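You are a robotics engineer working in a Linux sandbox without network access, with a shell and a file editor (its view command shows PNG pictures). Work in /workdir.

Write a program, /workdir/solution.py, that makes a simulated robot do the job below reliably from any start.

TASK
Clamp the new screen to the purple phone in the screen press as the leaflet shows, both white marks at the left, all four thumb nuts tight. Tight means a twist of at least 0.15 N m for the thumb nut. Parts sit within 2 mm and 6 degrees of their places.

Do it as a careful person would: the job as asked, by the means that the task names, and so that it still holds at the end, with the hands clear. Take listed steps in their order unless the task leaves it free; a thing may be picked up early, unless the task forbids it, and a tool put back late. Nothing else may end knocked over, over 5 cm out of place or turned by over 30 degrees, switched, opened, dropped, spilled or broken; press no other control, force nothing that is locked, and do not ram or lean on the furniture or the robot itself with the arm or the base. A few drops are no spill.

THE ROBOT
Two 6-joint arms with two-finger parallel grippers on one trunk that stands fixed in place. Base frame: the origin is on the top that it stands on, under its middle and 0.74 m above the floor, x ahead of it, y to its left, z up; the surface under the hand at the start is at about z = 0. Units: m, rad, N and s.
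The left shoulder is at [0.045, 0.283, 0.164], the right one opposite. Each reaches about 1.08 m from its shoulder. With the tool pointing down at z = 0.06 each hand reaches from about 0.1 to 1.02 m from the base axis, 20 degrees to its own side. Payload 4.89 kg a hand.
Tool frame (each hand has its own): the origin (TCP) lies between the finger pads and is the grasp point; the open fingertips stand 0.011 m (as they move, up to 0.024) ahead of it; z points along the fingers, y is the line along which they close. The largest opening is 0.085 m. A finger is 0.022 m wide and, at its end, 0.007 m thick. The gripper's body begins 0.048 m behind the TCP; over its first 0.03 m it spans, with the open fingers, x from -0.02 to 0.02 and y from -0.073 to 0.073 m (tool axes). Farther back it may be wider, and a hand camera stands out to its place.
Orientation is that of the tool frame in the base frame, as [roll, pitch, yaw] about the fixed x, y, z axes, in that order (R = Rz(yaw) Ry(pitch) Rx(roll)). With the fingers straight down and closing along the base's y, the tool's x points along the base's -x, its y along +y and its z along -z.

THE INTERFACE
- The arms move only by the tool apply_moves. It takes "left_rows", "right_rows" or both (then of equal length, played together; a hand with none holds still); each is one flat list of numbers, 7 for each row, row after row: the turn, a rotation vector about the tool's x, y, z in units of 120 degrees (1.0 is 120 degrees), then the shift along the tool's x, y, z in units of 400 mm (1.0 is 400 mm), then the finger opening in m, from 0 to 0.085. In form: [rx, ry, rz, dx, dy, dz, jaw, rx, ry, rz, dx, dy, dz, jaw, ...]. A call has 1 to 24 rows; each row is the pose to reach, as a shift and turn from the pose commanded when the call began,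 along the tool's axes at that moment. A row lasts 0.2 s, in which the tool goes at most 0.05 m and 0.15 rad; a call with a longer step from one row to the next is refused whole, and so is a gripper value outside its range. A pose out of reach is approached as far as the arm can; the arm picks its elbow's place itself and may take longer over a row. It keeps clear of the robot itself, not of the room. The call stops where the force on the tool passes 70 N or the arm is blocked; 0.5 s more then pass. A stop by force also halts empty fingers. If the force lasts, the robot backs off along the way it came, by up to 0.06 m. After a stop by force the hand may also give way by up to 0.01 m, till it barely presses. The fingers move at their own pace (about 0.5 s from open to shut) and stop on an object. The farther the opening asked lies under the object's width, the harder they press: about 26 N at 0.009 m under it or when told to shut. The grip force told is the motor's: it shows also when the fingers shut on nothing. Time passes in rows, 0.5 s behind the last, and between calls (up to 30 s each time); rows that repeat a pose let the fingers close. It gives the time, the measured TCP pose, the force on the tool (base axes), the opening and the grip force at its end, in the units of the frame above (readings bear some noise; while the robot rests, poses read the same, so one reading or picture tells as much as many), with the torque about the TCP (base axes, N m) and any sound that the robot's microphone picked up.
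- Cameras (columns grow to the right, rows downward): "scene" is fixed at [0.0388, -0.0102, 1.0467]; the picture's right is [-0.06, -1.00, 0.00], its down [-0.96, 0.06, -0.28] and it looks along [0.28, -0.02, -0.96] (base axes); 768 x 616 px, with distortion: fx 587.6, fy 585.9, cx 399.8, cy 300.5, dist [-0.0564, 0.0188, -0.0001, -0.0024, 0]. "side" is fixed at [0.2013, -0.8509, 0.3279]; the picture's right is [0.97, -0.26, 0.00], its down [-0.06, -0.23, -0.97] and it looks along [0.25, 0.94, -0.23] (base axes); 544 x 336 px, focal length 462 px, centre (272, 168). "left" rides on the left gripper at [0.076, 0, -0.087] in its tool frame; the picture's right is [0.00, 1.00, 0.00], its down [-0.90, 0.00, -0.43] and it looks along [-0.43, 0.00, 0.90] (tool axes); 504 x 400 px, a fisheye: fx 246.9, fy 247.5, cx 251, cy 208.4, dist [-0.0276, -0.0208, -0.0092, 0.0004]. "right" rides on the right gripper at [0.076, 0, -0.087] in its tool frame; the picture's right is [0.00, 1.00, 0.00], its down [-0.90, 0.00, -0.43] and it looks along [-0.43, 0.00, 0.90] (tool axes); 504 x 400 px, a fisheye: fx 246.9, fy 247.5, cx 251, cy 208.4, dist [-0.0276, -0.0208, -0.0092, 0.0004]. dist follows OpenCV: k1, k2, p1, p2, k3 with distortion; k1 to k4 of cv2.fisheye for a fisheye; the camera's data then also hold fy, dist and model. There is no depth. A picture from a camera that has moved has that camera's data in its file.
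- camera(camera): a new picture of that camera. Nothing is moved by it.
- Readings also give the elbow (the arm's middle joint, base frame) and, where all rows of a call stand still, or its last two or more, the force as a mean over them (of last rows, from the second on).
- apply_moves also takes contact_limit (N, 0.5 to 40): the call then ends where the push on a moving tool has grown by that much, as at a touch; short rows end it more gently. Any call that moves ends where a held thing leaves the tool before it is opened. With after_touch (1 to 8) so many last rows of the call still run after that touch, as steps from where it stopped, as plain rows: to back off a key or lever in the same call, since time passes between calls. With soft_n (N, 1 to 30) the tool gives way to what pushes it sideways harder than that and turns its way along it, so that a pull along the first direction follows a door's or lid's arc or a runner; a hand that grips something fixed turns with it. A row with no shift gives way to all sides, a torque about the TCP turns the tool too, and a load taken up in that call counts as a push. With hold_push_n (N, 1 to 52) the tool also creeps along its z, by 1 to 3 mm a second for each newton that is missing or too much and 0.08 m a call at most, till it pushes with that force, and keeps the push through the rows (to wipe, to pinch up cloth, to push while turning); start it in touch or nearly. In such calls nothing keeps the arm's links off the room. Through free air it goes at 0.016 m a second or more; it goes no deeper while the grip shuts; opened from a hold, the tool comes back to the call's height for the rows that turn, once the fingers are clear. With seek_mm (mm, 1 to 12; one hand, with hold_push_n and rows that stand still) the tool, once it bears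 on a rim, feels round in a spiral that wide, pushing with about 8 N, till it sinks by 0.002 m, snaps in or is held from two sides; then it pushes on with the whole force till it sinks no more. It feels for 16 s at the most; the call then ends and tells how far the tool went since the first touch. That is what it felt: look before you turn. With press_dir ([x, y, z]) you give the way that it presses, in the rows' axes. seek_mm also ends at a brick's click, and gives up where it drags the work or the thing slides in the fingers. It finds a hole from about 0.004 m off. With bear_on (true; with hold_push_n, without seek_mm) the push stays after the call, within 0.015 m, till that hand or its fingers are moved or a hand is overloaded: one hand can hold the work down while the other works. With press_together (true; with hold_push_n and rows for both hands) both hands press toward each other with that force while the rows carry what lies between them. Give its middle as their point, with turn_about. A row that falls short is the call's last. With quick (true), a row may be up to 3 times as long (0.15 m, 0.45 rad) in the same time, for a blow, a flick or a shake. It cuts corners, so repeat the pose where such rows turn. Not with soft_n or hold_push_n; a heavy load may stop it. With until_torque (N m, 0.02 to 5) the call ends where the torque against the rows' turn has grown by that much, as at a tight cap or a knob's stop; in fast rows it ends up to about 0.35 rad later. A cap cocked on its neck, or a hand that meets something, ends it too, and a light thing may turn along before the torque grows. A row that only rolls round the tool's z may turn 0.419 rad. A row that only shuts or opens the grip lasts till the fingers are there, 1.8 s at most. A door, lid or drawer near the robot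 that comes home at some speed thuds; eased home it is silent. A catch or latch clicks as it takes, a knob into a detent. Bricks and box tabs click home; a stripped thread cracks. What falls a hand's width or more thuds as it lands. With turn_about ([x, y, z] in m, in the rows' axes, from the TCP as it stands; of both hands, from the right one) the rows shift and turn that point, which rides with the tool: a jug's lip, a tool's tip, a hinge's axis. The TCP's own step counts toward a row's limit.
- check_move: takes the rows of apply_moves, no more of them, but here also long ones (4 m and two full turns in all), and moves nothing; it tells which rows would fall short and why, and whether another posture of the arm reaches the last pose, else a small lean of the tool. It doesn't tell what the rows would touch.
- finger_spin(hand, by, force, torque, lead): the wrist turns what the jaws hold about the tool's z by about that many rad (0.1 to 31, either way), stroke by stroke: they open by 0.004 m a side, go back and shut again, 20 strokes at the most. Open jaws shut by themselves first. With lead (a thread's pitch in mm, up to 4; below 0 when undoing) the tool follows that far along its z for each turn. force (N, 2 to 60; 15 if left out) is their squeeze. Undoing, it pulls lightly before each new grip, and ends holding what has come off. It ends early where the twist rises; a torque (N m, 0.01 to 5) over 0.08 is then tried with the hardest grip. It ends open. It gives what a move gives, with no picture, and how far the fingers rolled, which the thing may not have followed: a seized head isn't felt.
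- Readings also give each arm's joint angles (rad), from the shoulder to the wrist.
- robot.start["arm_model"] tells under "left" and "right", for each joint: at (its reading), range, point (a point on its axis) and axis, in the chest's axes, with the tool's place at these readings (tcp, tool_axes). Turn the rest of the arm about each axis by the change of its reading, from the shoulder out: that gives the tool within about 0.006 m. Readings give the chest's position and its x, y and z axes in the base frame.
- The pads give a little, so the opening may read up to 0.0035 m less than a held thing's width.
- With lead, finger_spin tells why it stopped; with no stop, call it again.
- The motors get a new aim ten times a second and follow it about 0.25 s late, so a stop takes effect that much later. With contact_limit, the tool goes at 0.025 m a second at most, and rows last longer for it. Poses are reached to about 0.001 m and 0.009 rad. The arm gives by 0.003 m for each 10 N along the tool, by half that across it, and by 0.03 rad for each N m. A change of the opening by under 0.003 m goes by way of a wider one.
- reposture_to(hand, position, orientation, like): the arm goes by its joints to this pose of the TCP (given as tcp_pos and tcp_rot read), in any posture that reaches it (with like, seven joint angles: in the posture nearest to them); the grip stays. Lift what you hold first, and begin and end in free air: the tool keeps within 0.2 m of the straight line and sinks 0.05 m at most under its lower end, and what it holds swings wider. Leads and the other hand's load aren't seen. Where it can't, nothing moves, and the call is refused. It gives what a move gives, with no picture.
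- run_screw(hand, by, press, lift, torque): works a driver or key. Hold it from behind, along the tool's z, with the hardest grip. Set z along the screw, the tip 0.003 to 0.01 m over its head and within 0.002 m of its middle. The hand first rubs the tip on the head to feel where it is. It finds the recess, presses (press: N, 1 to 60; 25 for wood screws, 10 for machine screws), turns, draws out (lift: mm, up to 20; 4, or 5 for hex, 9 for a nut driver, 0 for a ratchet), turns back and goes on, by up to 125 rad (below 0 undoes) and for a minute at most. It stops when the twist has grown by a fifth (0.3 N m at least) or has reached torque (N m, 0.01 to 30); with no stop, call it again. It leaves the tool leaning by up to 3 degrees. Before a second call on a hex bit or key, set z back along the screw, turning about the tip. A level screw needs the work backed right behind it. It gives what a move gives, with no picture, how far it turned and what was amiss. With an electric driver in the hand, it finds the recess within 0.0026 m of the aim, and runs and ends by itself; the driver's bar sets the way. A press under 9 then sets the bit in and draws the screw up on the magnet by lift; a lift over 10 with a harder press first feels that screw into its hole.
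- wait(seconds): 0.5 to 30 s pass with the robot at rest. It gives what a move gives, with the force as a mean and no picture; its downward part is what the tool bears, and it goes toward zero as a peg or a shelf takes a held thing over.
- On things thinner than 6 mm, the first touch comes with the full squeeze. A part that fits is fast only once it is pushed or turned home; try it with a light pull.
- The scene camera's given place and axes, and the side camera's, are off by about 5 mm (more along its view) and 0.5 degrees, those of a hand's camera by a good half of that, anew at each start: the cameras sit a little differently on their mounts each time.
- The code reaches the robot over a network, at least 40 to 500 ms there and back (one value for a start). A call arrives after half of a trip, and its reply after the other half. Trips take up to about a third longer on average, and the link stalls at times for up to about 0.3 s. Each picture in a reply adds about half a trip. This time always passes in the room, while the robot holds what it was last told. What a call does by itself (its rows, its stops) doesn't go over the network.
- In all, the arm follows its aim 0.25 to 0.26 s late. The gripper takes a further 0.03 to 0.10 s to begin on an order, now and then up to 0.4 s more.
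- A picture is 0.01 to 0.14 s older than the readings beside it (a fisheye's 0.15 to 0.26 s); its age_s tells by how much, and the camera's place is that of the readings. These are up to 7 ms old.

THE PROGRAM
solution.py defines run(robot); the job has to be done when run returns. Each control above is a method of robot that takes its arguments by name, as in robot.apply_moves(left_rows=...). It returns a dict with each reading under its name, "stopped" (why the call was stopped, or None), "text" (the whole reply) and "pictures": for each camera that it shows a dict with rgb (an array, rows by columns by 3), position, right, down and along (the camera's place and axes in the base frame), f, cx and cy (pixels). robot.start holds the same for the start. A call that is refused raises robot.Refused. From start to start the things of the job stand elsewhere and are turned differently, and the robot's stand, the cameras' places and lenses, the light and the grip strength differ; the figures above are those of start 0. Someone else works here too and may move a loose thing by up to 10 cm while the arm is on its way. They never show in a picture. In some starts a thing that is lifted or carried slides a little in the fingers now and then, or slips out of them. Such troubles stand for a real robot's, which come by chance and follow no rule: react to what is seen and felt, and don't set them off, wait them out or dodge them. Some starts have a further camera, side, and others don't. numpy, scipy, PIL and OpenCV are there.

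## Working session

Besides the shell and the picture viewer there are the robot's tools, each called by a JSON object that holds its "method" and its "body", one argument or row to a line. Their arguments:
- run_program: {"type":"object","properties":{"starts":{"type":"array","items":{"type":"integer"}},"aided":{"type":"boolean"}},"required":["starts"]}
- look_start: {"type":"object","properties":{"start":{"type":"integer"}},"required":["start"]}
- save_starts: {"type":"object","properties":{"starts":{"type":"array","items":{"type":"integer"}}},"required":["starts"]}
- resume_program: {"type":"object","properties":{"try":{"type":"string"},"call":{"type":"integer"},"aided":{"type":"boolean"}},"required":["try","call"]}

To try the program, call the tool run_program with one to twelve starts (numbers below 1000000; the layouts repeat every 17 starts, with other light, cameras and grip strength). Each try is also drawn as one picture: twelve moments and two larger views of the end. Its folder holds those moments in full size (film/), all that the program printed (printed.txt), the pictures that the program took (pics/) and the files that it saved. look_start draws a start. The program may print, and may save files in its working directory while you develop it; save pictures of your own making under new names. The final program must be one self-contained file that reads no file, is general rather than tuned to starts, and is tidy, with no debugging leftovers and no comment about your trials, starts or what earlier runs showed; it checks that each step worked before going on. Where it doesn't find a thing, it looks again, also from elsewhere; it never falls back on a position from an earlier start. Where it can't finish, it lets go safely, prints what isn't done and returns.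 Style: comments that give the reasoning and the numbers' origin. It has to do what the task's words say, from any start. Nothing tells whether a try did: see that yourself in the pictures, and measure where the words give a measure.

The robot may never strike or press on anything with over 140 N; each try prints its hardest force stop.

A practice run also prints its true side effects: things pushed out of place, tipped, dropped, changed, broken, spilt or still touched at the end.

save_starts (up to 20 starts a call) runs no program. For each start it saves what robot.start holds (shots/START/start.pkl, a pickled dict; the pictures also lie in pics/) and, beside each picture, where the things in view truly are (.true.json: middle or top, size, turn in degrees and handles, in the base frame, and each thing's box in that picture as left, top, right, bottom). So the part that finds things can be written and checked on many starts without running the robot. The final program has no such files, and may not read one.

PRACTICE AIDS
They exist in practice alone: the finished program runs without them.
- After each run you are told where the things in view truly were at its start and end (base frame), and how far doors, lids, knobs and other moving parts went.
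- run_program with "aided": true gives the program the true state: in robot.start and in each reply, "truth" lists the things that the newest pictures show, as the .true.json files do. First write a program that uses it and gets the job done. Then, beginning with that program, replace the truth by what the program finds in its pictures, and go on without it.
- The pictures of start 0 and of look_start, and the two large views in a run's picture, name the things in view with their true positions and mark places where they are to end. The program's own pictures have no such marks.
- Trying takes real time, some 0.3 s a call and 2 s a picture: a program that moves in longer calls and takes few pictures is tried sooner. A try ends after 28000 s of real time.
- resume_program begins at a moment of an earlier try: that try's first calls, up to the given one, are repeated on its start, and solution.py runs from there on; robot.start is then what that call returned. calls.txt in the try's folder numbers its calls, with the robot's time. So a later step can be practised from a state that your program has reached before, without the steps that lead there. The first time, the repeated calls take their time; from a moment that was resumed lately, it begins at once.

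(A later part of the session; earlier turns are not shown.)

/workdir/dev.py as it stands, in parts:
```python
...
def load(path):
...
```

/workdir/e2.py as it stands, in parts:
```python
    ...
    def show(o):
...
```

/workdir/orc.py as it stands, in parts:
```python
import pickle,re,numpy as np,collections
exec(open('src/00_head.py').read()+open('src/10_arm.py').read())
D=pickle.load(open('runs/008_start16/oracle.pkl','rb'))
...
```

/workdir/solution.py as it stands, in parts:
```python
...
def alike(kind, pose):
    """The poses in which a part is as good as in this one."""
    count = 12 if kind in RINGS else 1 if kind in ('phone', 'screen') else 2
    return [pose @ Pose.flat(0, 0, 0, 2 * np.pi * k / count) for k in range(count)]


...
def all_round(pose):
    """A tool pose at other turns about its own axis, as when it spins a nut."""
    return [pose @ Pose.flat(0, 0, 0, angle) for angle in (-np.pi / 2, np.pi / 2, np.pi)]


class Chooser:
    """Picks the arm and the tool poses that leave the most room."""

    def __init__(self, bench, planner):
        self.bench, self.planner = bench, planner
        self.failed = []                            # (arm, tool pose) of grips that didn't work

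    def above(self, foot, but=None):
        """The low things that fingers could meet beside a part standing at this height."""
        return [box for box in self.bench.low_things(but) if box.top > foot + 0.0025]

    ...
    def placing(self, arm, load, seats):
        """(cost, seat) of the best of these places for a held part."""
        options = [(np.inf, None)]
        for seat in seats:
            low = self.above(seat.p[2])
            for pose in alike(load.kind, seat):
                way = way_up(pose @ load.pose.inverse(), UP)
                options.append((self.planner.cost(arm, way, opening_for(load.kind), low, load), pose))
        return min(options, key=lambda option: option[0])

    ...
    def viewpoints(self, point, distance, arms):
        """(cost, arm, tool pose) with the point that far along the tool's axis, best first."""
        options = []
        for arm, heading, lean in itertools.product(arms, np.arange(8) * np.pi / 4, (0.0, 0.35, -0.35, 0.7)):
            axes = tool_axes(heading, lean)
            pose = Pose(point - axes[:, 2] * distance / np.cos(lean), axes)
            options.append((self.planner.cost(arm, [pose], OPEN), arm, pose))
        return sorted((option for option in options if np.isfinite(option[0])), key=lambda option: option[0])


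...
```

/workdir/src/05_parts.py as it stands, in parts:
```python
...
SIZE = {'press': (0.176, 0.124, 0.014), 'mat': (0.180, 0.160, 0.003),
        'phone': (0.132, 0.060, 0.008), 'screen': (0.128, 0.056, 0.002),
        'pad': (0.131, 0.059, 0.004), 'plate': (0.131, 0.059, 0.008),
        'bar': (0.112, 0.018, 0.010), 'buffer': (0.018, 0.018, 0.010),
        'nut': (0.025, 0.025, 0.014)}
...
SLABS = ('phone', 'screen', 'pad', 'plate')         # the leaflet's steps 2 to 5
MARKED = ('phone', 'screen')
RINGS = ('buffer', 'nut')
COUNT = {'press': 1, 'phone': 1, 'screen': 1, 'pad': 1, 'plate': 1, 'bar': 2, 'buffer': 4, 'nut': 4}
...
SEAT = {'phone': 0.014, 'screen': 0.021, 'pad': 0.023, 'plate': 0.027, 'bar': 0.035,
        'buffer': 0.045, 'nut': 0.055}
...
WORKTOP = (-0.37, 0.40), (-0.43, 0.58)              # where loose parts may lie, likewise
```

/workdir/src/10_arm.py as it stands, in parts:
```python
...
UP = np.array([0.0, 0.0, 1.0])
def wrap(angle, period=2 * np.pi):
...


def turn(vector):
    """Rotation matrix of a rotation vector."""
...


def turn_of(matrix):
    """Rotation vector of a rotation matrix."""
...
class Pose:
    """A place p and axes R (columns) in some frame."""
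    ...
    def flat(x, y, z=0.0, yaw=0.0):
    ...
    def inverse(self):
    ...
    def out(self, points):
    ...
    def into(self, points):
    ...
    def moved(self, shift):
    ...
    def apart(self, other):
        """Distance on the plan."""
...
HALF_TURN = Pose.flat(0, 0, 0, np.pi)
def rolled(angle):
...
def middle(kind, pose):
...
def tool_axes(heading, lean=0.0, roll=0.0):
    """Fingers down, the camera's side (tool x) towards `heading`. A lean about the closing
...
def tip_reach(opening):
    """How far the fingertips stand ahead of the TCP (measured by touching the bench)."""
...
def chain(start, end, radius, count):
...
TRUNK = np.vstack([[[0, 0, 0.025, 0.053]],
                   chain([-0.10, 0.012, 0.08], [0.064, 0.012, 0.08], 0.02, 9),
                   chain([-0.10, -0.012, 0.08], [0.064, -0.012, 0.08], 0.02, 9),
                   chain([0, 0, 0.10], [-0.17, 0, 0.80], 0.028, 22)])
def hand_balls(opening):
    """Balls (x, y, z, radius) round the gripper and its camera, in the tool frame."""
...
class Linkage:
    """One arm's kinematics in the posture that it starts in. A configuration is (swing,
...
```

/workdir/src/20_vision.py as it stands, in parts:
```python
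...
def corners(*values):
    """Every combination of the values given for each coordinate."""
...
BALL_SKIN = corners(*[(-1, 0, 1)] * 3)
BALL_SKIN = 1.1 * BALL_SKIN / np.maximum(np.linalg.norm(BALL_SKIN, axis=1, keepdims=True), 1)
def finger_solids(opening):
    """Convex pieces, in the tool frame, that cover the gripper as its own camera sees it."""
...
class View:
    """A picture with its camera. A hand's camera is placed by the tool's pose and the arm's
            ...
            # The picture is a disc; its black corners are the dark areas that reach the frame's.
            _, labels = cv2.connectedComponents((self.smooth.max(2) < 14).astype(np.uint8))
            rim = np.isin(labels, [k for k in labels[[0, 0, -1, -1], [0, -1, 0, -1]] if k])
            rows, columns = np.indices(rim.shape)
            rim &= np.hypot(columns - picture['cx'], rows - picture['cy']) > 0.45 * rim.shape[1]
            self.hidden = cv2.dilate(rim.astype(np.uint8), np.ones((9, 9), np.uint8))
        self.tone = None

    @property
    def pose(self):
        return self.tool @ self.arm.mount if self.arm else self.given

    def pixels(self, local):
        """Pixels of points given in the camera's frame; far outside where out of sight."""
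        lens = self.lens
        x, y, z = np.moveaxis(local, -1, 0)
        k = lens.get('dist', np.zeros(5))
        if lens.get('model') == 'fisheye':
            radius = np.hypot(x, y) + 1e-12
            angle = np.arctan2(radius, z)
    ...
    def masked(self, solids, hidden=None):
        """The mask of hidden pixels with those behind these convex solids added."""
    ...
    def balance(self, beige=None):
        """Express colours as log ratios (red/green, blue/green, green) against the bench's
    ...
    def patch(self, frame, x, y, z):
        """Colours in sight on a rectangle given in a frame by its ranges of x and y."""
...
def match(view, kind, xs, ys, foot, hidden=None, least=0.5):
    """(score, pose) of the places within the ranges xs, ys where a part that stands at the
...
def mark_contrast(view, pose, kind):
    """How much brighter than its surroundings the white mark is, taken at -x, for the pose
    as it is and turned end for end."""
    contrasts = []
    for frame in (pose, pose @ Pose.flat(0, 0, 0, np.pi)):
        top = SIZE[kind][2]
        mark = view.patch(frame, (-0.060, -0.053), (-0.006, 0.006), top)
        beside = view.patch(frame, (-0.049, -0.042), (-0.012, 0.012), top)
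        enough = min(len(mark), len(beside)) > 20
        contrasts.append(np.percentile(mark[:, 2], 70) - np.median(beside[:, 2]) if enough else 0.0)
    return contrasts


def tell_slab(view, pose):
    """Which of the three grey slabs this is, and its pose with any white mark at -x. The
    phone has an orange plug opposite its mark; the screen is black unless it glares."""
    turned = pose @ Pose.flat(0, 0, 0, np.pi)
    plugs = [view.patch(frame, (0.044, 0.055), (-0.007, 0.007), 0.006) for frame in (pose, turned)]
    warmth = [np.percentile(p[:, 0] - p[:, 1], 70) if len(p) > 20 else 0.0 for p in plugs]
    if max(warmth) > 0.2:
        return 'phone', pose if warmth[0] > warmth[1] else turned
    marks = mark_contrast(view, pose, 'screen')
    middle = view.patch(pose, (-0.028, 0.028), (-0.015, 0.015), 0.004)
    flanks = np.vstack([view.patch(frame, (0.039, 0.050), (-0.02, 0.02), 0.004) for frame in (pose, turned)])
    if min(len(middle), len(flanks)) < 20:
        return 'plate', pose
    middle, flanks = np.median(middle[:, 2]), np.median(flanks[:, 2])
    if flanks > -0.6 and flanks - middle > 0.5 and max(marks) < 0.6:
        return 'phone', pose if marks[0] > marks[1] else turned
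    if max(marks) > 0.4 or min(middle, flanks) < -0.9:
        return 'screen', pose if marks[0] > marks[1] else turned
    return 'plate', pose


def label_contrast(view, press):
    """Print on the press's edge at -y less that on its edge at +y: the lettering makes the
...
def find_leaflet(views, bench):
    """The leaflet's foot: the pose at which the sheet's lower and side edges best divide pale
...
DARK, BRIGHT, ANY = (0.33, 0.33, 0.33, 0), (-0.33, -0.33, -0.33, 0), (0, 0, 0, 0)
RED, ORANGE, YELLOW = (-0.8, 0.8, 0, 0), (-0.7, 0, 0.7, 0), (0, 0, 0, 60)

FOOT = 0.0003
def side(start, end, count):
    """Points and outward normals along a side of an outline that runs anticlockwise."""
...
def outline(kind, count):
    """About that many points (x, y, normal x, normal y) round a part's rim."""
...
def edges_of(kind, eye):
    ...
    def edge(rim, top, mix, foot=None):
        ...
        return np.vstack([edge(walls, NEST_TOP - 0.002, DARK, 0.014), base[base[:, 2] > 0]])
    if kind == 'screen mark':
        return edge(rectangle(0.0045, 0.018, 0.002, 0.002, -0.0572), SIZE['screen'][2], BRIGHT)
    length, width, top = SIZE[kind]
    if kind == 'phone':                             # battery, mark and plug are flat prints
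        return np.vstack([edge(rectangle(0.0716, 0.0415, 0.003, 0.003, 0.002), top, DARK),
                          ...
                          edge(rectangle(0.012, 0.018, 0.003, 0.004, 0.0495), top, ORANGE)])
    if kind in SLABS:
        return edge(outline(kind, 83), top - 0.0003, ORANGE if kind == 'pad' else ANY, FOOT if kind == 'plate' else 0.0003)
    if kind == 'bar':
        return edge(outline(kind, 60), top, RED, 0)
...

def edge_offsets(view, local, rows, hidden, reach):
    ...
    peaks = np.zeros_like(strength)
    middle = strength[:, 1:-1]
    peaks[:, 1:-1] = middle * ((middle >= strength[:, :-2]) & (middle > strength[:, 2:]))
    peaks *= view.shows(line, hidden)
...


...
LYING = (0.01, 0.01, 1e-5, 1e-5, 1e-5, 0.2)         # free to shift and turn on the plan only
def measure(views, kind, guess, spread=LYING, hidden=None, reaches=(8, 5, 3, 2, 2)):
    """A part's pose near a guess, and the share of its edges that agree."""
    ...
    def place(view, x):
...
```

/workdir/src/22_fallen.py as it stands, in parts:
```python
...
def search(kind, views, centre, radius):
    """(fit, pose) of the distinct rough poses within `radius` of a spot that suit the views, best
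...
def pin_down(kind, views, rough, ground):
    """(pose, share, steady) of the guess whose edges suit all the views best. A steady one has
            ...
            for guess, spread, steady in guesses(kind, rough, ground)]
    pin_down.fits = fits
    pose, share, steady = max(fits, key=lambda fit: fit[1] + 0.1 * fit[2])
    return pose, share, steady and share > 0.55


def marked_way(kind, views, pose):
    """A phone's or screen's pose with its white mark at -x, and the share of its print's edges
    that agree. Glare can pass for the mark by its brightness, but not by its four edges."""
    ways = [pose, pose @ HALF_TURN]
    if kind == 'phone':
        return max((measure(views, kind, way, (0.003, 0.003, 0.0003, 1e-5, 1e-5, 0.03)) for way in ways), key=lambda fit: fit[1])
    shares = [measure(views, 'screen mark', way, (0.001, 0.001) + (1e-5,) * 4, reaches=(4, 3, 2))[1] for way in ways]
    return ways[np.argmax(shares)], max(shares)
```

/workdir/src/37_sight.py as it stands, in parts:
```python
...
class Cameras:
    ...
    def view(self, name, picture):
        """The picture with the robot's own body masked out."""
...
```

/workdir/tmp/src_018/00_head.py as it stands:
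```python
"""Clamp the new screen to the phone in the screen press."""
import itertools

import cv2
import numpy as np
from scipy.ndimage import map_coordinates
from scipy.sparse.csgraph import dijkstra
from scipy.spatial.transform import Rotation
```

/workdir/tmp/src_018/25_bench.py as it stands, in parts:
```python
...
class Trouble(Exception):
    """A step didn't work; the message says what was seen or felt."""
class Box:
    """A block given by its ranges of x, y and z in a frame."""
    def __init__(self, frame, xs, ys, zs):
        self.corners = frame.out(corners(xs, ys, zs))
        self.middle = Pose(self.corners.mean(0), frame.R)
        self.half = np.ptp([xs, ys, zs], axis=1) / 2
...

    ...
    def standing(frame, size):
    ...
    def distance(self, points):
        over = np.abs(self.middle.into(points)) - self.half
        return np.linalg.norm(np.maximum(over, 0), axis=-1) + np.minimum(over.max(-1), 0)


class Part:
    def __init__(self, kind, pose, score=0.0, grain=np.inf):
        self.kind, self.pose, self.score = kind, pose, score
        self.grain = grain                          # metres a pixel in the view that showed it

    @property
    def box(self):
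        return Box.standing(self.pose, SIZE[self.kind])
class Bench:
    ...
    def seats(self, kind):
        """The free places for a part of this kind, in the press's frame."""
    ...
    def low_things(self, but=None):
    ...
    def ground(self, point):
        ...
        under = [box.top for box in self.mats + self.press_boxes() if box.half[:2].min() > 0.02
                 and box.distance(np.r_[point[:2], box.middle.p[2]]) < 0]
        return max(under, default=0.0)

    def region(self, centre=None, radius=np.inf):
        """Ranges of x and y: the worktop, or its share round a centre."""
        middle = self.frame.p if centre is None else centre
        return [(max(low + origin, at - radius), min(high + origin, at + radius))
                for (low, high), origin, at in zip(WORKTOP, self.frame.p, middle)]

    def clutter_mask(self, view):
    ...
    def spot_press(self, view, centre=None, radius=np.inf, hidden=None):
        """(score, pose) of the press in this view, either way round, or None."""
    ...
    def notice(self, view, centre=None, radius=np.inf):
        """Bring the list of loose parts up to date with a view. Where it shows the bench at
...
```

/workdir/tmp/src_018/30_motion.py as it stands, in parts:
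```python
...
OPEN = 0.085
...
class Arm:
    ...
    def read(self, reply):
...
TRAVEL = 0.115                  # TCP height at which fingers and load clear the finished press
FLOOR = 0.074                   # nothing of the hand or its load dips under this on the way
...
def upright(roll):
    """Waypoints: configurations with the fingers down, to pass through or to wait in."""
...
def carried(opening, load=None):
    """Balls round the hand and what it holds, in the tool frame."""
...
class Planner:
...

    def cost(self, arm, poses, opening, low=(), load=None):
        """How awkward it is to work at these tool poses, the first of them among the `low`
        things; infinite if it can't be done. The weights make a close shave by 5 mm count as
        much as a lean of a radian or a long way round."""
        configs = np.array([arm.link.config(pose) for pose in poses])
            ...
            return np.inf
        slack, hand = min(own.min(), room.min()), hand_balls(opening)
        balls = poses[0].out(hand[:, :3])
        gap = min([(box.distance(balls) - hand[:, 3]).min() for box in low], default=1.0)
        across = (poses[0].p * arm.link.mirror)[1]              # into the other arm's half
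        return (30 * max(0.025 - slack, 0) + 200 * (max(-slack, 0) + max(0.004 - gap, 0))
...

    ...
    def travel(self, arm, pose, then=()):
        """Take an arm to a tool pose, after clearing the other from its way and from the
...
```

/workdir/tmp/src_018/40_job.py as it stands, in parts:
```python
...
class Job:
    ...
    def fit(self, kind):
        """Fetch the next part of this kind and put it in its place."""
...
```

```bash
cd /workdir && python3 - <<'EOF'
import re
def sub(f, a, b, n=1):
    s = open(f).read(); assert s.count(a) >= 1, (f, a); s = s.replace(a, b) if n == 0 else s.replace(a, b, n); open(f, 'w').write(s)
sub('src/00_head.py', "import itertools\n", "import itertools\nfrom collections import namedtuple\n")
v = 'src/20_vision.py'
sub(v, "FOOT = 0.0003\n", "")
sub(v, """    if kind in SLABS:
        return edge(outline(kind, 83), top - 0.0003, ORANGE if kind == 'pad' else ANY, FOOT if kind == 'plate' else 0.0003)
""", """    if kind in SLABS:                               # the plate's walls mirror the bench, so don't show
        return edge(outline(kind, 83), top - 0.0003, ORANGE if kind == 'pad' else ANY,
                    None if kind == 'plate' else 0.0003)
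""")
sub(v, "for frame in (pose, pose @ Pose.flat(0, 0, 0, np.pi)):", "for frame in (pose, pose @ HALF_TURN):")
sub(v, "turned = pose @ Pose.flat(0, 0, 0, np.pi)", "turned = pose @ HALF_TURN")
sub(v, """    middle = view.patch(pose, (-0.028, 0.028), (-0.015, 0.015), 0.004)""", """    core = view.patch(pose, (-0.028, 0.028), (-0.015, 0.015), 0.004)""")
sub(v, "if min(len(middle), len(flanks)) < 20:", "if min(len(core), len(flanks)) < 20:")
sub(v, "middle, flanks = np.median(middle[:, 2]), np.median(flanks[:, 2])", "core, flanks = np.median(core[:, 2]), np.median(flanks[:, 2])")
sub(v, "flanks - middle > 0.5", "flanks - core > 0.5")
sub(v, "min(middle, flanks) < -0.9", "min(core, flanks) < -0.9")
sub(v, """    middle = strength[:, 1:-1]
    peaks[:, 1:-1] = middle * ((middle >= strength[:, :-2]) & (middle > strength[:, 2:]))""", """    inner = strength[:, 1:-1]
    peaks[:, 1:-1] = inner * ((inner >= strength[:, :-2]) & (inner > strength[:, 2:]))""")
f = 'src/22_fallen.py'
sub(f, "    pin_down.fits = fits\n", "")
sub(f, """    pose, share, steady = max(fits, key=lambda fit: fit[1] + 0.1 * fit[2])
    return pose, share, steady and share > 0.55
""", """    pose, share, steady = max(fits, key=lambda fit: fit[1] + 0.1 * fit[2])
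    return pose, share, steady and share > 0.55


def flipped(kind, pose):
    \"\"\"The pose of a part turned over where it lies.\"\"\"
    return middle(kind, pose) @ rolled(np.pi) @ Pose([0, 0, -SIZE[kind][2] / 2])
""")
sub(f, """        return max((measure(views, kind, way, (0.003, 0.003, 0.0003, 1e-5, 1e-5, 0.03)) for way in ways), key=lambda fit: fit[1])
""", """        return max((measure(views, kind, way) for way in ways), key=lambda fit: fit[1])
""")
b = 'src/25_bench.py'
sub(b, """        self.grain = grain                          # metres a pixel in the view that showed it
""", """        self.grain = grain                          # metres a pixel in the view that showed it
        self.examined = False                       # just seen from several sides
        self.askew = False                          # propped up, on its edge or upside down
""")
sub(b, """        self.middle = Pose(self.corners.mean(0), frame.R)""", """        self.centre = Pose(self.corners.mean(0), frame.R)""")
sub(b, "np.abs(self.middle.into(points))", "np.abs(self.centre.into(points))")
sub(b, "box.middle.p[2]", "box.centre.p[2]")
sub(b, """        middle = self.frame.p if centre is None else centre
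""", """        centre = self.frame.p if centre is None else centre
""")
sub(b, "zip(WORKTOP, self.frame.p, middle)", "zip(WORKTOP, self.frame.p, centre)")
m = 'src/30_motion.py'
sub(m, """    @property
    def holding(self):
        return self.gap > 0.6 * SIZE[self.load.kind][1]
""", """    @property
    def holding(self):
        return self.gap > 0.004
""")
sub(m, """    def cost(self, arm, poses, opening, low=(), load=None):
        \"\"\"How awkward it is to work at these tool poses, the first of them among the `low`
        things; infinite if it can't be done. The weights make a close shave by 5 mm count as
        much as a lean of a radian or a long way round.\"\"\"""", """    def cost(self, arm, poses, opening, gap=np.inf, load=None):
        \"\"\"How awkward it is to work at these tool poses, where the hand has that gap to the low
        things; infinite if it can't be done. The weights make a close shave by 5 mm count as
        much as a lean of a radian or a long way round.\"\"\"""")
sub(m, """        slack, hand = min(own.min(), room.min()), hand_balls(opening)
        balls = poses[0].out(hand[:, :3])
        gap = min([(box.distance(balls) - hand[:, 3]).min() for box in low], default=1.0)
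""", """        slack = min(own.min(), room.min())
""")
EOF
cat > src/35_grips.py <<'EOF'


# --------------------------------------------------------------------------------------
# Choosing grips
# --------------------------------------------------------------------------------------
# Height of the shut fingertips over a part's underside: low enough to hold it well, high
# enough to clear what it is set on. The 2 mm screen is safe only with the tips a bit below it.
TIP_HEIGHT = {'phone': 0.0015, 'screen': -0.001, 'pad': 0.0, 'plate': 0.0015,
              'bar': 0.0025, 'buffer': 0.0025, 'nut': 0.003}
SPARE = 0.014                   # of opening: 7 mm on each side of a part
LEANS = (0.0, 0.3, -0.3, 0.55, -0.55, 0.8, -0.8)
# With the tips on the bench, the camera comes near it at the first lean, the wrist at the
# second, and a knuckle at this roll.
LEAN_RANGE, MOST_ROLL = (-0.8, 1.05), 0.75
# Places (x, y, and depth behind the tip) on a finger's pad by which an askew part may be held.
PAD_SPOTS = corners((0, -0.005, 0.005, -0.009, 0.009), [0], (0.007, 0.004, 0.0015))

# A way to take a part. `hold` is the tool's pose in the part's frame. A grip isn't direct
# where it can't bring the part to a seat, so that the part has to be set down and taken anew.
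Grip = namedtuple('Grip', 'cost arm hold opening direct')
NO_GRIP = Grip(np.inf, None, None, None, False)


def opening_for(kind):
    return SIZE[kind][1] + SPARE


def span(kind, hold):
    """A part's size between the fingers: its width, or its height if held by its faces."""
    return SIZE[kind][2 if abs(hold.R[2, 1]) > 0.7 else 1]


def holds(kind, lean):
    """Holds of a part that lies flat, across its width. A leaning finger holds by its lower
    corner. A bar is light enough to be taken off its middle."""
    headings = np.arange(16) * np.pi / 8 if kind in RINGS else (0, np.pi)
    corner = [-0.007 * np.sign(lean), 0, tip_reach(SIZE[kind][1])]
    height = TIP_HEIGHT[kind] + 0.004 * abs(np.sin(lean))
    for heading, x in itertools.product(headings, (0, 0.025, -0.025) if kind == 'bar' else [0]):
        axes = tool_axes(heading, lean)
        yield Pose([x, 0, height] - axes @ corner, axes)


def askew_axes(part):
    """Tool axes whose closing line runs across a part's width or its faces, and is nearer to
    level than to upright."""
    _, across, up = part.pose.R.T
    lines = [across]
    if part.kind in RINGS:
        level = across if abs(up[2]) > 0.99 else np.cross(UP, up) / np.linalg.norm(np.cross(UP, up))
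        lines = [turn(up * k * np.pi / 8) @ level for k in range(8)]
    for line, sign, lean in itertools.product(lines + [up], (1, -1), (0, 0.4, -0.4, 0.75) + LEAN_RANGE):
        x, y, z = sign * line
        if abs(z) < 0.72:
            yield tool_axes(np.arctan2(x, -y), lean, -np.arcsin(z))


def righting(kind, up):
    """(tilt left over, lean, roll) of the tool's attitude that brings a held part nearest to
    upright; `up` is that part's z axis in the tool frame."""
    options = []
    for x, y, z in [up] if kind in MARKED + ('nut',) else [up, -up]:
        lean = np.clip(np.arctan2(x, -z), *LEAN_RANGE) * (abs(y) < 0.7)
        roll = np.clip(-np.arctan2(y, np.hypot(x, z)), -MOST_ROLL, MOST_ROLL)
        options.append((np.arccos(np.clip(tool_axes(0, lean, roll)[2] @ [x, y, z], -1, 1)), lean, roll))
    return min(options)


def alike(kind, pose):
    """The poses in which a part is as good as in this one."""
    count = 12 if kind in RINGS else 1 if kind in MARKED else 2
    return [pose @ Pose.flat(0, 0, 0, 2 * np.pi * k / count) for k in range(count)]


def steepest(axes):
    """The direction nearest to straight up in which open fingers slide off a part."""
    direction = UP - axes[2, 1] * axes[:, 1]
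    return direction / np.linalg.norm(direction)


def headroom(pose, load=None):
    """How far the tool is under the height at which it travels; a tilted load may hang low."""
    balls = carried(0.07, load)
    return max(TRAVEL - pose.p[2], FLOOR + 0.012 - (pose.out(balls[:, :3])[:, 2] - balls[:, 3]).min())


def way_up(pose, load=None):
    """Poses from this one up to the travelling height."""
    direction = UP if load else steepest(pose.R)
    length = max(headroom(pose, load), 0.02) / direction[2]
    return [pose.moved(direction * length * share) for share in (0, 0.3, 0.65, 1)]


def all_round(pose):
    """A tool pose at other turns about its own axis, as when it spins a nut."""
    return [pose @ Pose.flat(0, 0, 0, angle) for angle in (-np.pi / 2, np.pi / 2, np.pi)]


def hand_gap(places, axes, opening, boxes):
    """For each place of the TCP, the least gap between the hand and these boxes."""
    hand = hand_balls(opening)
    balls = places[..., None, :] + hand[:, :3] @ axes.T
    near = [box for box in boxes if box.distance(places).min() < 0.17]
    return np.min([box.distance(balls) - hand[:, 3] for box in near] or [np.ones(balls.shape[:-1])], (0, -1))


class Chooser:
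    """Picks the arm and the tool poses that leave the most room."""

    def __init__(self, bench, planner):
        self.bench, self.planner = bench, planner
        self.failed = []                            # tool poses of grips that didn't work

    def above(self, foot, but=None):
        """The low things that fingers could meet beside a part standing at this height."""
        return [box for box in self.bench.low_things(but) if box.top > foot + 0.0025]

    def failures(self, pose):
        return sum(other.apart(pose) < 0.02 and np.linalg.norm(turn_of(other.R.T @ pose.R)) < 0.3
                   for other in self.failed)

    def pick_cost(self, arm, part, hold, low):
        pose, opening = part.pose @ hold, opening_for(part.kind)
        gap = hand_gap(pose.p, pose.R, opening, low)
        if part.examined and gap < -0.001:
            return np.inf
        return (self.planner.cost(arm, way_up(pose), opening, gap) + self.failures(pose)
                + 20 * abs(hold.p[0]) * (part.kind == 'bar'))

    def place_cost(self, arm, load, pose, low):
        tool, opening = pose @ load.pose.inverse(), span(load.kind, load.pose.inverse()) + SPARE
        return self.planner.cost(arm, way_up(tool, load), opening, hand_gap(tool.p, tool.R, opening, low), load)

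    def placing(self, arm, load, seats):
        """(cost, seat) of the best of these places for a held part."""
        options = [(np.inf, None)]
        for seat in seats:
            low = self.above(seat.p[2])
            options += [(self.place_cost(arm, load, pose, low), pose) for pose in alike(load.kind, seat)]
        return min(options, key=lambda option: option[0])

    def picking(self, part, seats, leans=LEANS):
        """The best grip of a part that lies flat."""
        best, low = NO_GRIP, self.above(part.pose.p[2], part)
        for lean, arm in itertools.product(leans, self.planner.arms):
            if abs(lean) > best.cost:
                break
            options = sorted(((self.pick_cost(arm, part, hold, low), hold) for hold in holds(part.kind, lean)),
                             key=lambda option: option[0])
            for cost, hold in options[:1 if part.kind in RINGS else None]:
                if cost < best.cost:
                    spinnable = part.kind != 'nut' or lean == 0
                    onward = self.placing(arm, Part(part.kind, hold.inverse()), seats)[0] if spinnable else np.inf
                    if cost + min(onward, 3) < best.cost:
                        best = Grip(cost + min(onward, 3), arm, hold, opening_for(part.kind), onward < 3)
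        return best

    def rescuing(self, part):
        """The best grip of a part that lies askew or in a tight place: clear of all around it,
        well on the pads, near the part's middle, and leaning so that the wrist can right it."""
        kind, centre = part.kind, middle(part.kind, part.pose)
        things = self.bench.low_things(part) + [part.box] * (kind not in RINGS)
        ground = Box(self.bench.frame, (-1, 1), (-1, 1), (-1, 0))
        along = np.repeat([0] if kind in RINGS else np.linspace(-0.045, 0.045, 7), len(PAD_SPOTS))
        pads = np.resize(PAD_SPOTS, (len(along), 3))
        best = NO_GRIP
        for axes in askew_axes(part):
            size = span(kind, part.pose.inverse() @ Pose(centre.p, axes))
            tilt = righting(kind, axes.T @ centre.R[:, 2])[0]
            places = centre.out(np.outer(along, [1, 0, 0])) + (pads * [-1, 1, 1] - [0, 0, tip_reach(size)]) @ axes.T
            # A slab that is turned over ends on its far end, and must not fall against the hand.
            wanted = -0.045 * np.sign(axes[:, 2] @ centre.R[:, 0]) * (kind in SLABS and tilt > 0.8)
            weakness = 60 * abs(pads[:, 0]) + 150 * (0.007 - pads[:, 2]) + (60 if wanted else 12) * abs(along - wanted)
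            shut = hand_gap(places, axes, size, [ground] + self.bench.mats)
            for spare in (SPARE, SPARE / 2):
                way = places + np.linspace(0, 0.045, 6)[:, None, None] * steepest(axes)
                gaps = np.minimum(hand_gap(way, axes, size + spare, things).min(0), shut)
                costs = (weakness + 3 * tilt + 50 * (SPARE - spare) + 200 * np.maximum(0.002 - gaps, 0)
                         + np.where(gaps < -0.002, np.inf, 0))
                pose = Pose(places[costs.argmin()], axes)
                for arm in self.planner.arms if costs.min() < best.cost else ():
                    cost = costs.min() + self.failures(pose) + self.planner.cost(arm, way_up(pose), size + spare)
                    if cost < best.cost:
                        best = Grip(cost, arm, part.pose.inverse() @ pose, size + spare, False)
        return best

    def resting_place(self, arm, seats):
        """(release, rest): the pose at which the arm lets its load go over a bare spot, as nearly
        upright as the wrist allows, and the one in which it should come to lie. From there some
        arm can take it upright to a seat."""
        load, (length, _, height) = arm.load, SIZE[arm.load.kind]
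        tilt, lean, roll = righting(load.kind, load.pose.R[:, 2])
        hand = hand_balls(span(load.kind, load.pose.inverse()) + SPARE)
        low, (xs, ys) = self.above(0.0), self.bench.region()
        spots = corners(np.arange(xs[0] + 0.12, xs[1], 0.025), np.arange(*ys, 0.025), [0])
        room = np.min([box.distance(spots) for box in self.bench.low_things() + self.bench.furniture], 0)
        spots = spots[room > length / 2 + 0.025]
        order = np.linalg.norm(spots - self.bench.press.p, axis=1) + 0.5 * np.linalg.norm(spots - arm.tool.p, axis=1)
        best = (np.inf, None, None)
        for spot in spots[np.argsort(order)[:180:3]]:
            options = []
            for heading in np.arange(8) * np.pi / 4:
                axes = tool_axes(heading, lean, roll)
                held = Part(load.kind, Pose([0, 0, 0], axes) @ load.pose)
                lowest = min(held.box.corners[:, 2].min(), (hand[:, :3] @ axes[2] - hand[:, 3]).min() + 0.001)
                # Let go at a tilt, a long part comes down about its lower end.
                ends = held.box.centre.p - held.pose.R[:, 2] * length / 2 * np.tan(min(tilt, 1.6) / 2)
                release = held.pose.moved(spot - [*ends[:2], lowest])
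                options.append((self.place_cost(arm, load, release, low), release))
            cost, release = min(options, key=lambda option: option[0])
            if cost < best[0]:
                rest = Pose.flat(*spot, np.arctan2(-release.R[0, 1], release.R[1, 1]))
                onward = self.picking(Part(load.kind, rest), seats, [0.0])
                if onward.direct and cost + onward.cost < best[0]:
                    best = (cost + onward.cost, release, rest)
            if best[0] < 1.5 + np.hypot(lean, roll):
                break
        return best[1:]

    def viewpoints(self, point, distance, arms):
        """(cost, arm, tool pose) with the point that far along the tool's axis, best first."""
        options = []
        for arm, heading, lean in itertools.product(arms, np.arange(8) * np.pi / 4, (0.0, 0.35, -0.35, 0.7)):
            axes = tool_axes(heading, lean)
            pose = Pose(point - axes[:, 2] * distance / np.cos(lean), axes)
            options.append((self.planner.cost(arm, [pose], OPEN), arm, pose))
        return sorted((option for option in options if np.isfinite(option[0])), key=lambda option: option[0])

    def stations(self, spot, arm):
        """(cost, arm, tool pose) for views of a spot on the bench from up to three sides."""
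        chosen = []
        for option in self.viewpoints(np.r_[spot[:2], 0.02], 0.10, [arm]):
            if len(chosen) < 3 and all(abs(wrap(option[2].yaw - pose.yaw)) > 1.3 for _, _, pose in chosen):
                chosen.append(option)
        return chosen
EOF
```

```text
(no output)
```

```bash
cd /workdir && python3 - <<'EOF'
def sub(f, a, b, n=1):
    s = open(f).read(); assert s.count(a) >= 1, (f, a); s = s.replace(a, b) if n == 0 else s.replace(a, b, n); open(f, 'w').write(s)
g = 'src/35_grips.py'
sub(g, "# tool poses of grips that didn't work", "# (arm, tool pose) of grips that didn't work")
sub(g, """    def failures(self, pose):
        return sum(other.apart(pose) < 0.02 and np.linalg.norm(turn_of(other.R.T @ pose.R)) < 0.3
                   for other in self.failed)
""", """    def failures(self, arm, pose):
        return sum(other is arm and tried.apart(pose) < 0.02 and np.linalg.norm(turn_of(tried.R.T @ pose.R)) < 0.5
                   for other, tried in self.failed)
""")
sub(g, "self.failures(pose)", "self.failures(arm, pose)", 0)
sub(g, """        things = self.bench.low_things(part) + [part.box] * (kind not in RINGS)
        ground = Box(self.bench.frame, (-1, 1), (-1, 1), (-1, 0))
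""", """        things = self.bench.low_things(part) + [Box(self.bench.frame, (-1, 1), (-1, 1), (-1, 0))]
        itself = [part.box] * (kind not in RINGS)
""")
sub(g, "hand_gap(places, axes, size, [ground] + self.bench.mats)", "hand_gap(places, axes, size, things)")
sub(g, "hand_gap(way, axes, size + spare, things)", "hand_gap(way, axes, size + spare, things + itself)")
EOF
cat > src/37_sight.py <<'EOF'


# --------------------------------------------------------------------------------------
# Looking
# --------------------------------------------------------------------------------------
# How far a pose may differ from its guess (shifts, then turns, in the part's axes).
HELD = (0.002, 0.0002, 0.0006, 0.005, 0.015, 0.004)     # the pads fix it across its width
SLID = (0.008, 0.0005, 0.004, 0.02, 0.2, 0.01)
SEATED = (0.002, 0.002, 0.0005, 1e-5, 1e-5, 0.005)
PRESS_AT_REST = (0.0015, 0.0015, 1e-5, 1e-5, 1e-5, 0.012)
# Of its edges, over 0.6 agree where a part is, and under 0.35 where it isn't.
PRESENT = 0.5


def held_pose(view, kind, guess):
    """(pose, share) of a part in the fingers: near the guess, unless a pose farther off fits
    clearly better. A ring is too small to tell its tilt or its depth."""
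    snug, loose = [spread[:2] + (0.0006, 1e-5, 1e-5, 1e-5) if kind in RINGS else spread for spread in (HELD, SLID)]
    near, far = measure([view], kind, guess, snug), measure([view], kind, guess, loose, reaches=(12, 8, 5, 3, 2, 2))
    return far if far[1] > near[1] + 0.15 else near


class Cameras:
    def __init__(self, robot, arms):
        self.robot, self.arms = robot, {arm.side: arm for arm in arms}
        self.names = [name for name in ('scene', 'left', 'right') if name in robot.start['pictures']]
        self.shifts = {}                            # corrections of the fixed camera's place
        self.beige = {}

    def view(self, name, picture):
        """The picture with the robot's own body masked out."""
        arm = self.arms.get(name)
        view = View(picture, arm, arm and arm.tool)
        view.given = view.given.moved(self.shifts.get(name, 0))
        balls = [TRUNK]
        for other in self.arms.values():
            centres, radii = other.link.balls(other.config, hand_balls(other.gap))
            balls.append(np.c_[centres[0], radii][:Linkage.OUTER if other is arm else None])
        fingers = [arm.tool.out(solid) for solid in finger_solids(arm.gap)] if arm else []
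        view.hidden = view.masked([ball[:3] + ball[3] * BALL_SKIN for ball in np.vstack(balls)] + fingers)
        self.beige[name] = view.balance(self.beige.get(name))
        return view

    def look(self, name):
        self.arms.get(name, self.arms['left']).rest()
        return self.view(name, self.robot.camera(camera=name)['pictures'][name])

    def find_bench(self, views):
        """The bench as placed by the mats, or None. A view may take one mat for the other, so
        the views vote; the hands' nearer cameras count most and set the fixed one right."""
        seen = [(name, score * (3 if view.arm else 1), pose) for name, view in views.items()
                for score, pose in match(view, 'mats', (0.15, 0.5), (-0.45, 0.45), 0.0, least=0.3)]
        groups = [[other for other in seen if other[2].apart(one[2]) < 0.03] for one in seen]
        group = max(groups, key=lambda group: (len(group), sum(weight for _, weight, _ in group)), default=[])
        if len(group) < 2:
            return None
        centre = np.average([pose.p for _, _, pose in group], 0, [weight for _, weight, _ in group])
        for name, _, pose in group:
            if name not in self.arms:
                self.shifts[name] = centre - pose.p
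                views[name].given = views[name].given.moved(centre - pose.p)
        return Bench(Pose(centre), find_leaflet(views.values(), Pose(centre)))


class Lookout:
    """Keeps what is known of the bench up to date, moving the hands' cameras as needed."""

    def __init__(self, cameras, chooser):
        self.cameras, self.chooser = cameras, chooser
        self.bench, self.planner = chooser.bench, chooser.planner
        self.label_known = False
        self.last_seen = {}                         # where to begin a search for each kind
        self.doubts = {}                            # kinds that may lie askew, with spots to examine

    def spots(self, near):
        """A spot, then a dozen more that cover the worktop, the nearest first."""
        (x0, x1), (y0, y1) = self.bench.region()
        grid = corners(np.linspace(x0 + 0.15, x1 - 0.11, 3), np.linspace(y0 + 0.13, y1 - 0.13, 4), [0])
        return [near * [1, 1, 0], *grid[np.argsort(np.linalg.norm(grid - near, axis=1))]]

    def inwards(self, spot):
        """Where to stand for a spot: over it, else ever nearer to the mats."""
        return [spot + share * (self.bench.frame.p - spot) for share in (0, 0.15, 0.3, 0.6)]

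    def sweep(self, near):
        """Yields ever more views of the worktop: the fixed camera's, now that the arms stand
        elsewhere, then the hands' from 0.3 m up or more, beginning round the point `near`."""
        yield self.cameras.look('scene'), None
        for spot in self.spots(near):
            options = (self.chooser.viewpoints(stand, height, self.planner.arms)
                       for stand in self.inwards(spot) for height in (0.22, 0.32))
            for _, arm, pose in next(filter(None, options), [])[:1]:
                self.planner.travel(arm, pose)
                yield self.cameras.look(arm.side), spot

    def circle(self, stations):
        views = []
        for _, arm, pose in stations:
            arm.opening = OPEN
            self.planner.travel(arm, pose)
            views.append(self.cameras.look(arm.side))
        return views

    def surround(self, spot):
        """Close views of a spot from at least two sides, if there are such."""
        for stand in self.inwards(spot * [1, 1, 0]):
            stations = min((self.chooser.stations(stand, arm) for arm in self.planner.arms),
                           key=lambda chosen: sum(cost - 3 for cost, _, _ in chosen))
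            if len(stations) > 1:
                return self.circle(stations)
        return []

    # ---- the press ----
    def find_press(self, views):
        """The press's rough pose from these views, else from further ones."""
        found = [self.bench.spot_press(view, hidden=self.bench.clutter_mask(view)) for view in views]
        further = (self.bench.spot_press(view) for view, _ in self.sweep(self.bench.frame.p))
        best = max(filter(None, found), key=lambda one: one[0], default=None) or next(filter(None, further), None)
        if best is None:
            raise Trouble("the press can't be found")
        self.bench.press = best[1]

    def press_near(self, view, hidden=None):
        """The press's rough pose, if its shape shows within 0.13 m of its last place."""
        last = self.bench.press
        found = self.bench.spot_press(view, last.p, 0.13, hidden)
        return found and Pose.flat(*found[1].p, last.yaw + wrap(found[1].yaw - last.yaw, np.pi))

    def track_press(self, view, load=None):
        """Measure the press anew. It stands loose, so where its edges aren't near their last
        place, its shape is sought farther off."""
        bench, last = self.bench, self.bench.press
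        kind = 'filled press' if bench.fitted else 'press'
        covers = [Part(part.kind, last @ part.pose) for part in bench.fitted if part.kind not in SLABS]
        covers += [Part(load.kind, view.tool @ load.pose)] if load else []
        hidden = view.masked([Box.standing(part.pose, np.add(SIZE[part.kind], [0.004, 0.004, 0])).corners
                              for part in covers])
        pose, share = measure([view], kind, last, PRESS_AT_REST, hidden)
        guess = self.press_near(view, hidden) if share < 0.6 else None
        if guess:
            pose, share = max((pose, share), measure([view], kind, guess, LYING, hidden), key=lambda fit: fit[1])
        if share < 0.45:
            raise Trouble("the press doesn't show where it was")
        bench.press = pose

    def calibrate(self, arm):
        """View the empty press from three sides. That sets the arm's camera right, and the first
        time it also tells on which side the press's label is."""
        views = self.circle(self.chooser.stations(self.bench.press.p, arm))
        if len(views) < 2:                          # this arm can only fetch parts for the other
            return
        self.bench.press = self.press_near(views[-1]) or self.bench.press
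        press, share = calibrate(arm, views, self.bench.press)
        if share < 0.5:
            raise Trouble(f"the {arm.side} camera's views of the press don't agree")
        contrast = 1.0 if self.label_known else sum(label_contrast(view, press) for view in views)
        if abs(contrast) < 0.05:
            raise Trouble("the press's label doesn't show")
        self.bench.press, self.label_known = press if contrast > 0 else press @ HALF_TURN, True
        for view in views:
            self.bench.notice(view, press.p, 0.17)

    # ---- loose parts ----
    def sightings(self, kind, near):
        """Yields the loose parts of this kind, the best seen first, then those that further
        views show."""
        views, told = self.sweep(near), []
        while True:
            parts = [part for part in self.bench.loose
                     if part.kind == kind and all(part.pose.apart(pose) > 0.03 for pose in told)]
            if parts:
                best = max(parts, key=lambda part: part.score)
                told.append(best.pose)
                yield best
                continue
            view, spot = next(views, (None, None))
            if view is None:
                return
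            self.bench.notice(view, spot, np.inf if spot is None else 0.26)

    def doubt(self, kind, spot):
        """Note a spot near which a part may lie askew. From then on, one look from above isn't
        trusted for any part of that kind."""
        self.doubts.setdefault(kind, []).append(spot)

    def candidate(self, kind):
        """The loose part of this kind to take next; it is searched for if none is known."""
        near = self.last_seen.get(kind, self.bench.press.p)
        parts = self.sightings(kind, near)
        if kind in self.doubts:
            leads = self.doubts[kind]
            spots = itertools.chain((leads.pop() for _ in range(len(leads))), (part.pose.p for part in parts),
                                    self.spots(self.bench.press.p))
            parts = (self.examine(kind, spot) for spot in spots)
        part = next(filter(None, parts), None)
        if part is None:
            self.doubt(kind, near)
            raise Trouble(f"a {kind} can't be found")
        return part

    def locate(self, arm, part):
        """Measure a part from close by. It may have been moved by 0.1 m since it was seen."""
        view, kind = self.cameras.look(arm.side), part.kind
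        self.bench.notice(view, part.pose.p, 0.13)
        near = [other for other in self.bench.loose if other.kind == kind and other.pose.apart(part.pose) < 0.18]
        found = min(near, key=lambda other: other.pose.apart(part.pose), default=None)
        if found is None:
            raise Trouble(f'the {kind} is no longer where it was seen')
        found.pose, share = measure([view], kind, found.pose)
        if kind in MARKED:
            found.pose, share = marked_way(kind, [view], found.pose)
        if share < PRESENT and found.pose.apart(part.pose) < 0.03:
            self.doubt(kind, found.pose.p)
            raise Trouble(f"the {kind}'s edges aren't those of one that lies flat")
        return found

    def recognise(self, kind, views, spot):
        """The loose parts of this kind that the views show near a spot, however they lie."""
        bench, parts = self.bench, []
        fitted = [middle(part.kind, bench.press @ part.pose).p for part in bench.fitted if part.kind == kind]
        for fit, rough in search(kind, views, spot, 0.16)[:COUNT[kind] + 1]:
            centre = middle(kind, rough)
            if fit < 0.52 or any(np.linalg.norm(centre.p - other) < 0.010 for other in fitted):
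                continue
            ground = max(bench.ground(centre.out([x * SIZE[kind][0], 0, 0])) for x in (-0.3, 0, 0.3))
            pose, share, steady = pin_down(kind, views, rough, ground)
            if kind in MARKED:
                marked, mark_share = marked_way(kind, views, pose)
                pose = flipped(kind, pose) if steady and mark_share < 0.35 else marked if steady else pose
            part = Part(kind, pose, fit + share, 0.0)
            part.askew = not steady or pose.R[2, 2] < 0.99
            parts += [part] * int(share > 0.25)
        return parts

    def examine(self, kind, spot):
        """Look all round a spot for parts of this kind. Gives the one to take first: an askew
        one, or the nearest. One far off the spot is looked at again from close by."""
        bench, part = self.bench, None
        for _ in range(2):
            views, centre = self.surround(spot), Pose(spot)
            if not views:
                break
            for seat in bench.seats(kind) if centre.apart(bench.press) < 0.12 else ():
                seen, share = self.seated(views, Part(kind, seat))
                if share > 0.6 and seen.apart(seat) < 0.003:
                    bench.fitted.append(Part(kind, seat))
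                    raise Trouble(f'the {kind} is in its place after all')
            found = sorted(self.recognise(kind, views, spot), key=lambda part: (not part.askew, part.pose.apart(centre)))
            bench.loose = found + [old for old in bench.loose if (old.kind != kind or old.pose.apart(centre) > 0.1)
                                   and all(old.pose.apart(new.pose) > 0.015 for new in found)]
            part = found[0] if found else None
            if part is None or part.pose.apart(centre) < 0.06:
                break
            spot = part.pose.p
        if part:
            part.examined = True
        return part

    # ---- parts in the hand and in the press ----
    def note_load(self, arm):
        """See how the part looks in the fingers before it is lifted. This close, the camera is
        off by a millimetre, so later pictures count only by how they differ from this one."""
        pose, share = held_pose(self.cameras.look(arm.side), arm.load.kind, arm.tool @ arm.load.pose)
        arm.load_seen = arm.tool.inverse() @ pose if share > 0.4 else arm.load.pose
        if np.linalg.norm(arm.load_seen.p - arm.load.pose.p) > 0.003:   # the fingers pushed it
            arm.load.pose = arm.load_seen

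    def check_load(self, arm):
        """Measure whether the part has slid in the fingers, and the press under it."""
        view = self.cameras.look(arm.side)
        pose, share = held_pose(view, arm.load.kind, arm.tool @ arm.load_seen)
        seen = arm.tool.inverse() @ pose
        slide = arm.load_seen.inverse() @ seen
        if share > 0.4 and (np.linalg.norm(slide.p) > 0.0008 or np.linalg.norm(turn_of(slide.R)) > 0.025):
            arm.load.pose, arm.load_seen = arm.load.pose @ slide, seen
        self.track_press(view, arm.load)

    def seated(self, views, part):
        """(pose in the press's frame, share) of a part in its seat. A seated screen's edges
        can't be told from the phone's rim, but its mark can."""
        model = 'screen mark' if part.kind == 'screen' else part.kind
        pose, share = measure(views, model, self.bench.press @ part.pose, SEATED, reaches=(5, 3, 2, 2))
        return self.bench.press.inverse() @ pose, share

    def verify(self, arm, part):
        """See that a part which was felt to go home is there now that the hand has left it.
        Gives where it is; one that doesn't show counts as loose again."""
        view = self.cameras.look(arm.side)
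        self.track_press(view)
        seen, share = self.seated([view], part)
        if share < PRESENT:
            self.bench.fitted.remove(part)
            self.doubt(part.kind, self.bench.press.out(part.pose.p))
            raise Trouble(f"the {part.kind} doesn't show in its place")
        if part.kind == 'phone' and seen.apart(part.pose) < 0.0015:
            part.pose = Pose.flat(*np.clip(seen.p[:2], -0.0005, 0.0005), SEAT['phone'])
        return seen
EOF
```

```text
(no output)
```

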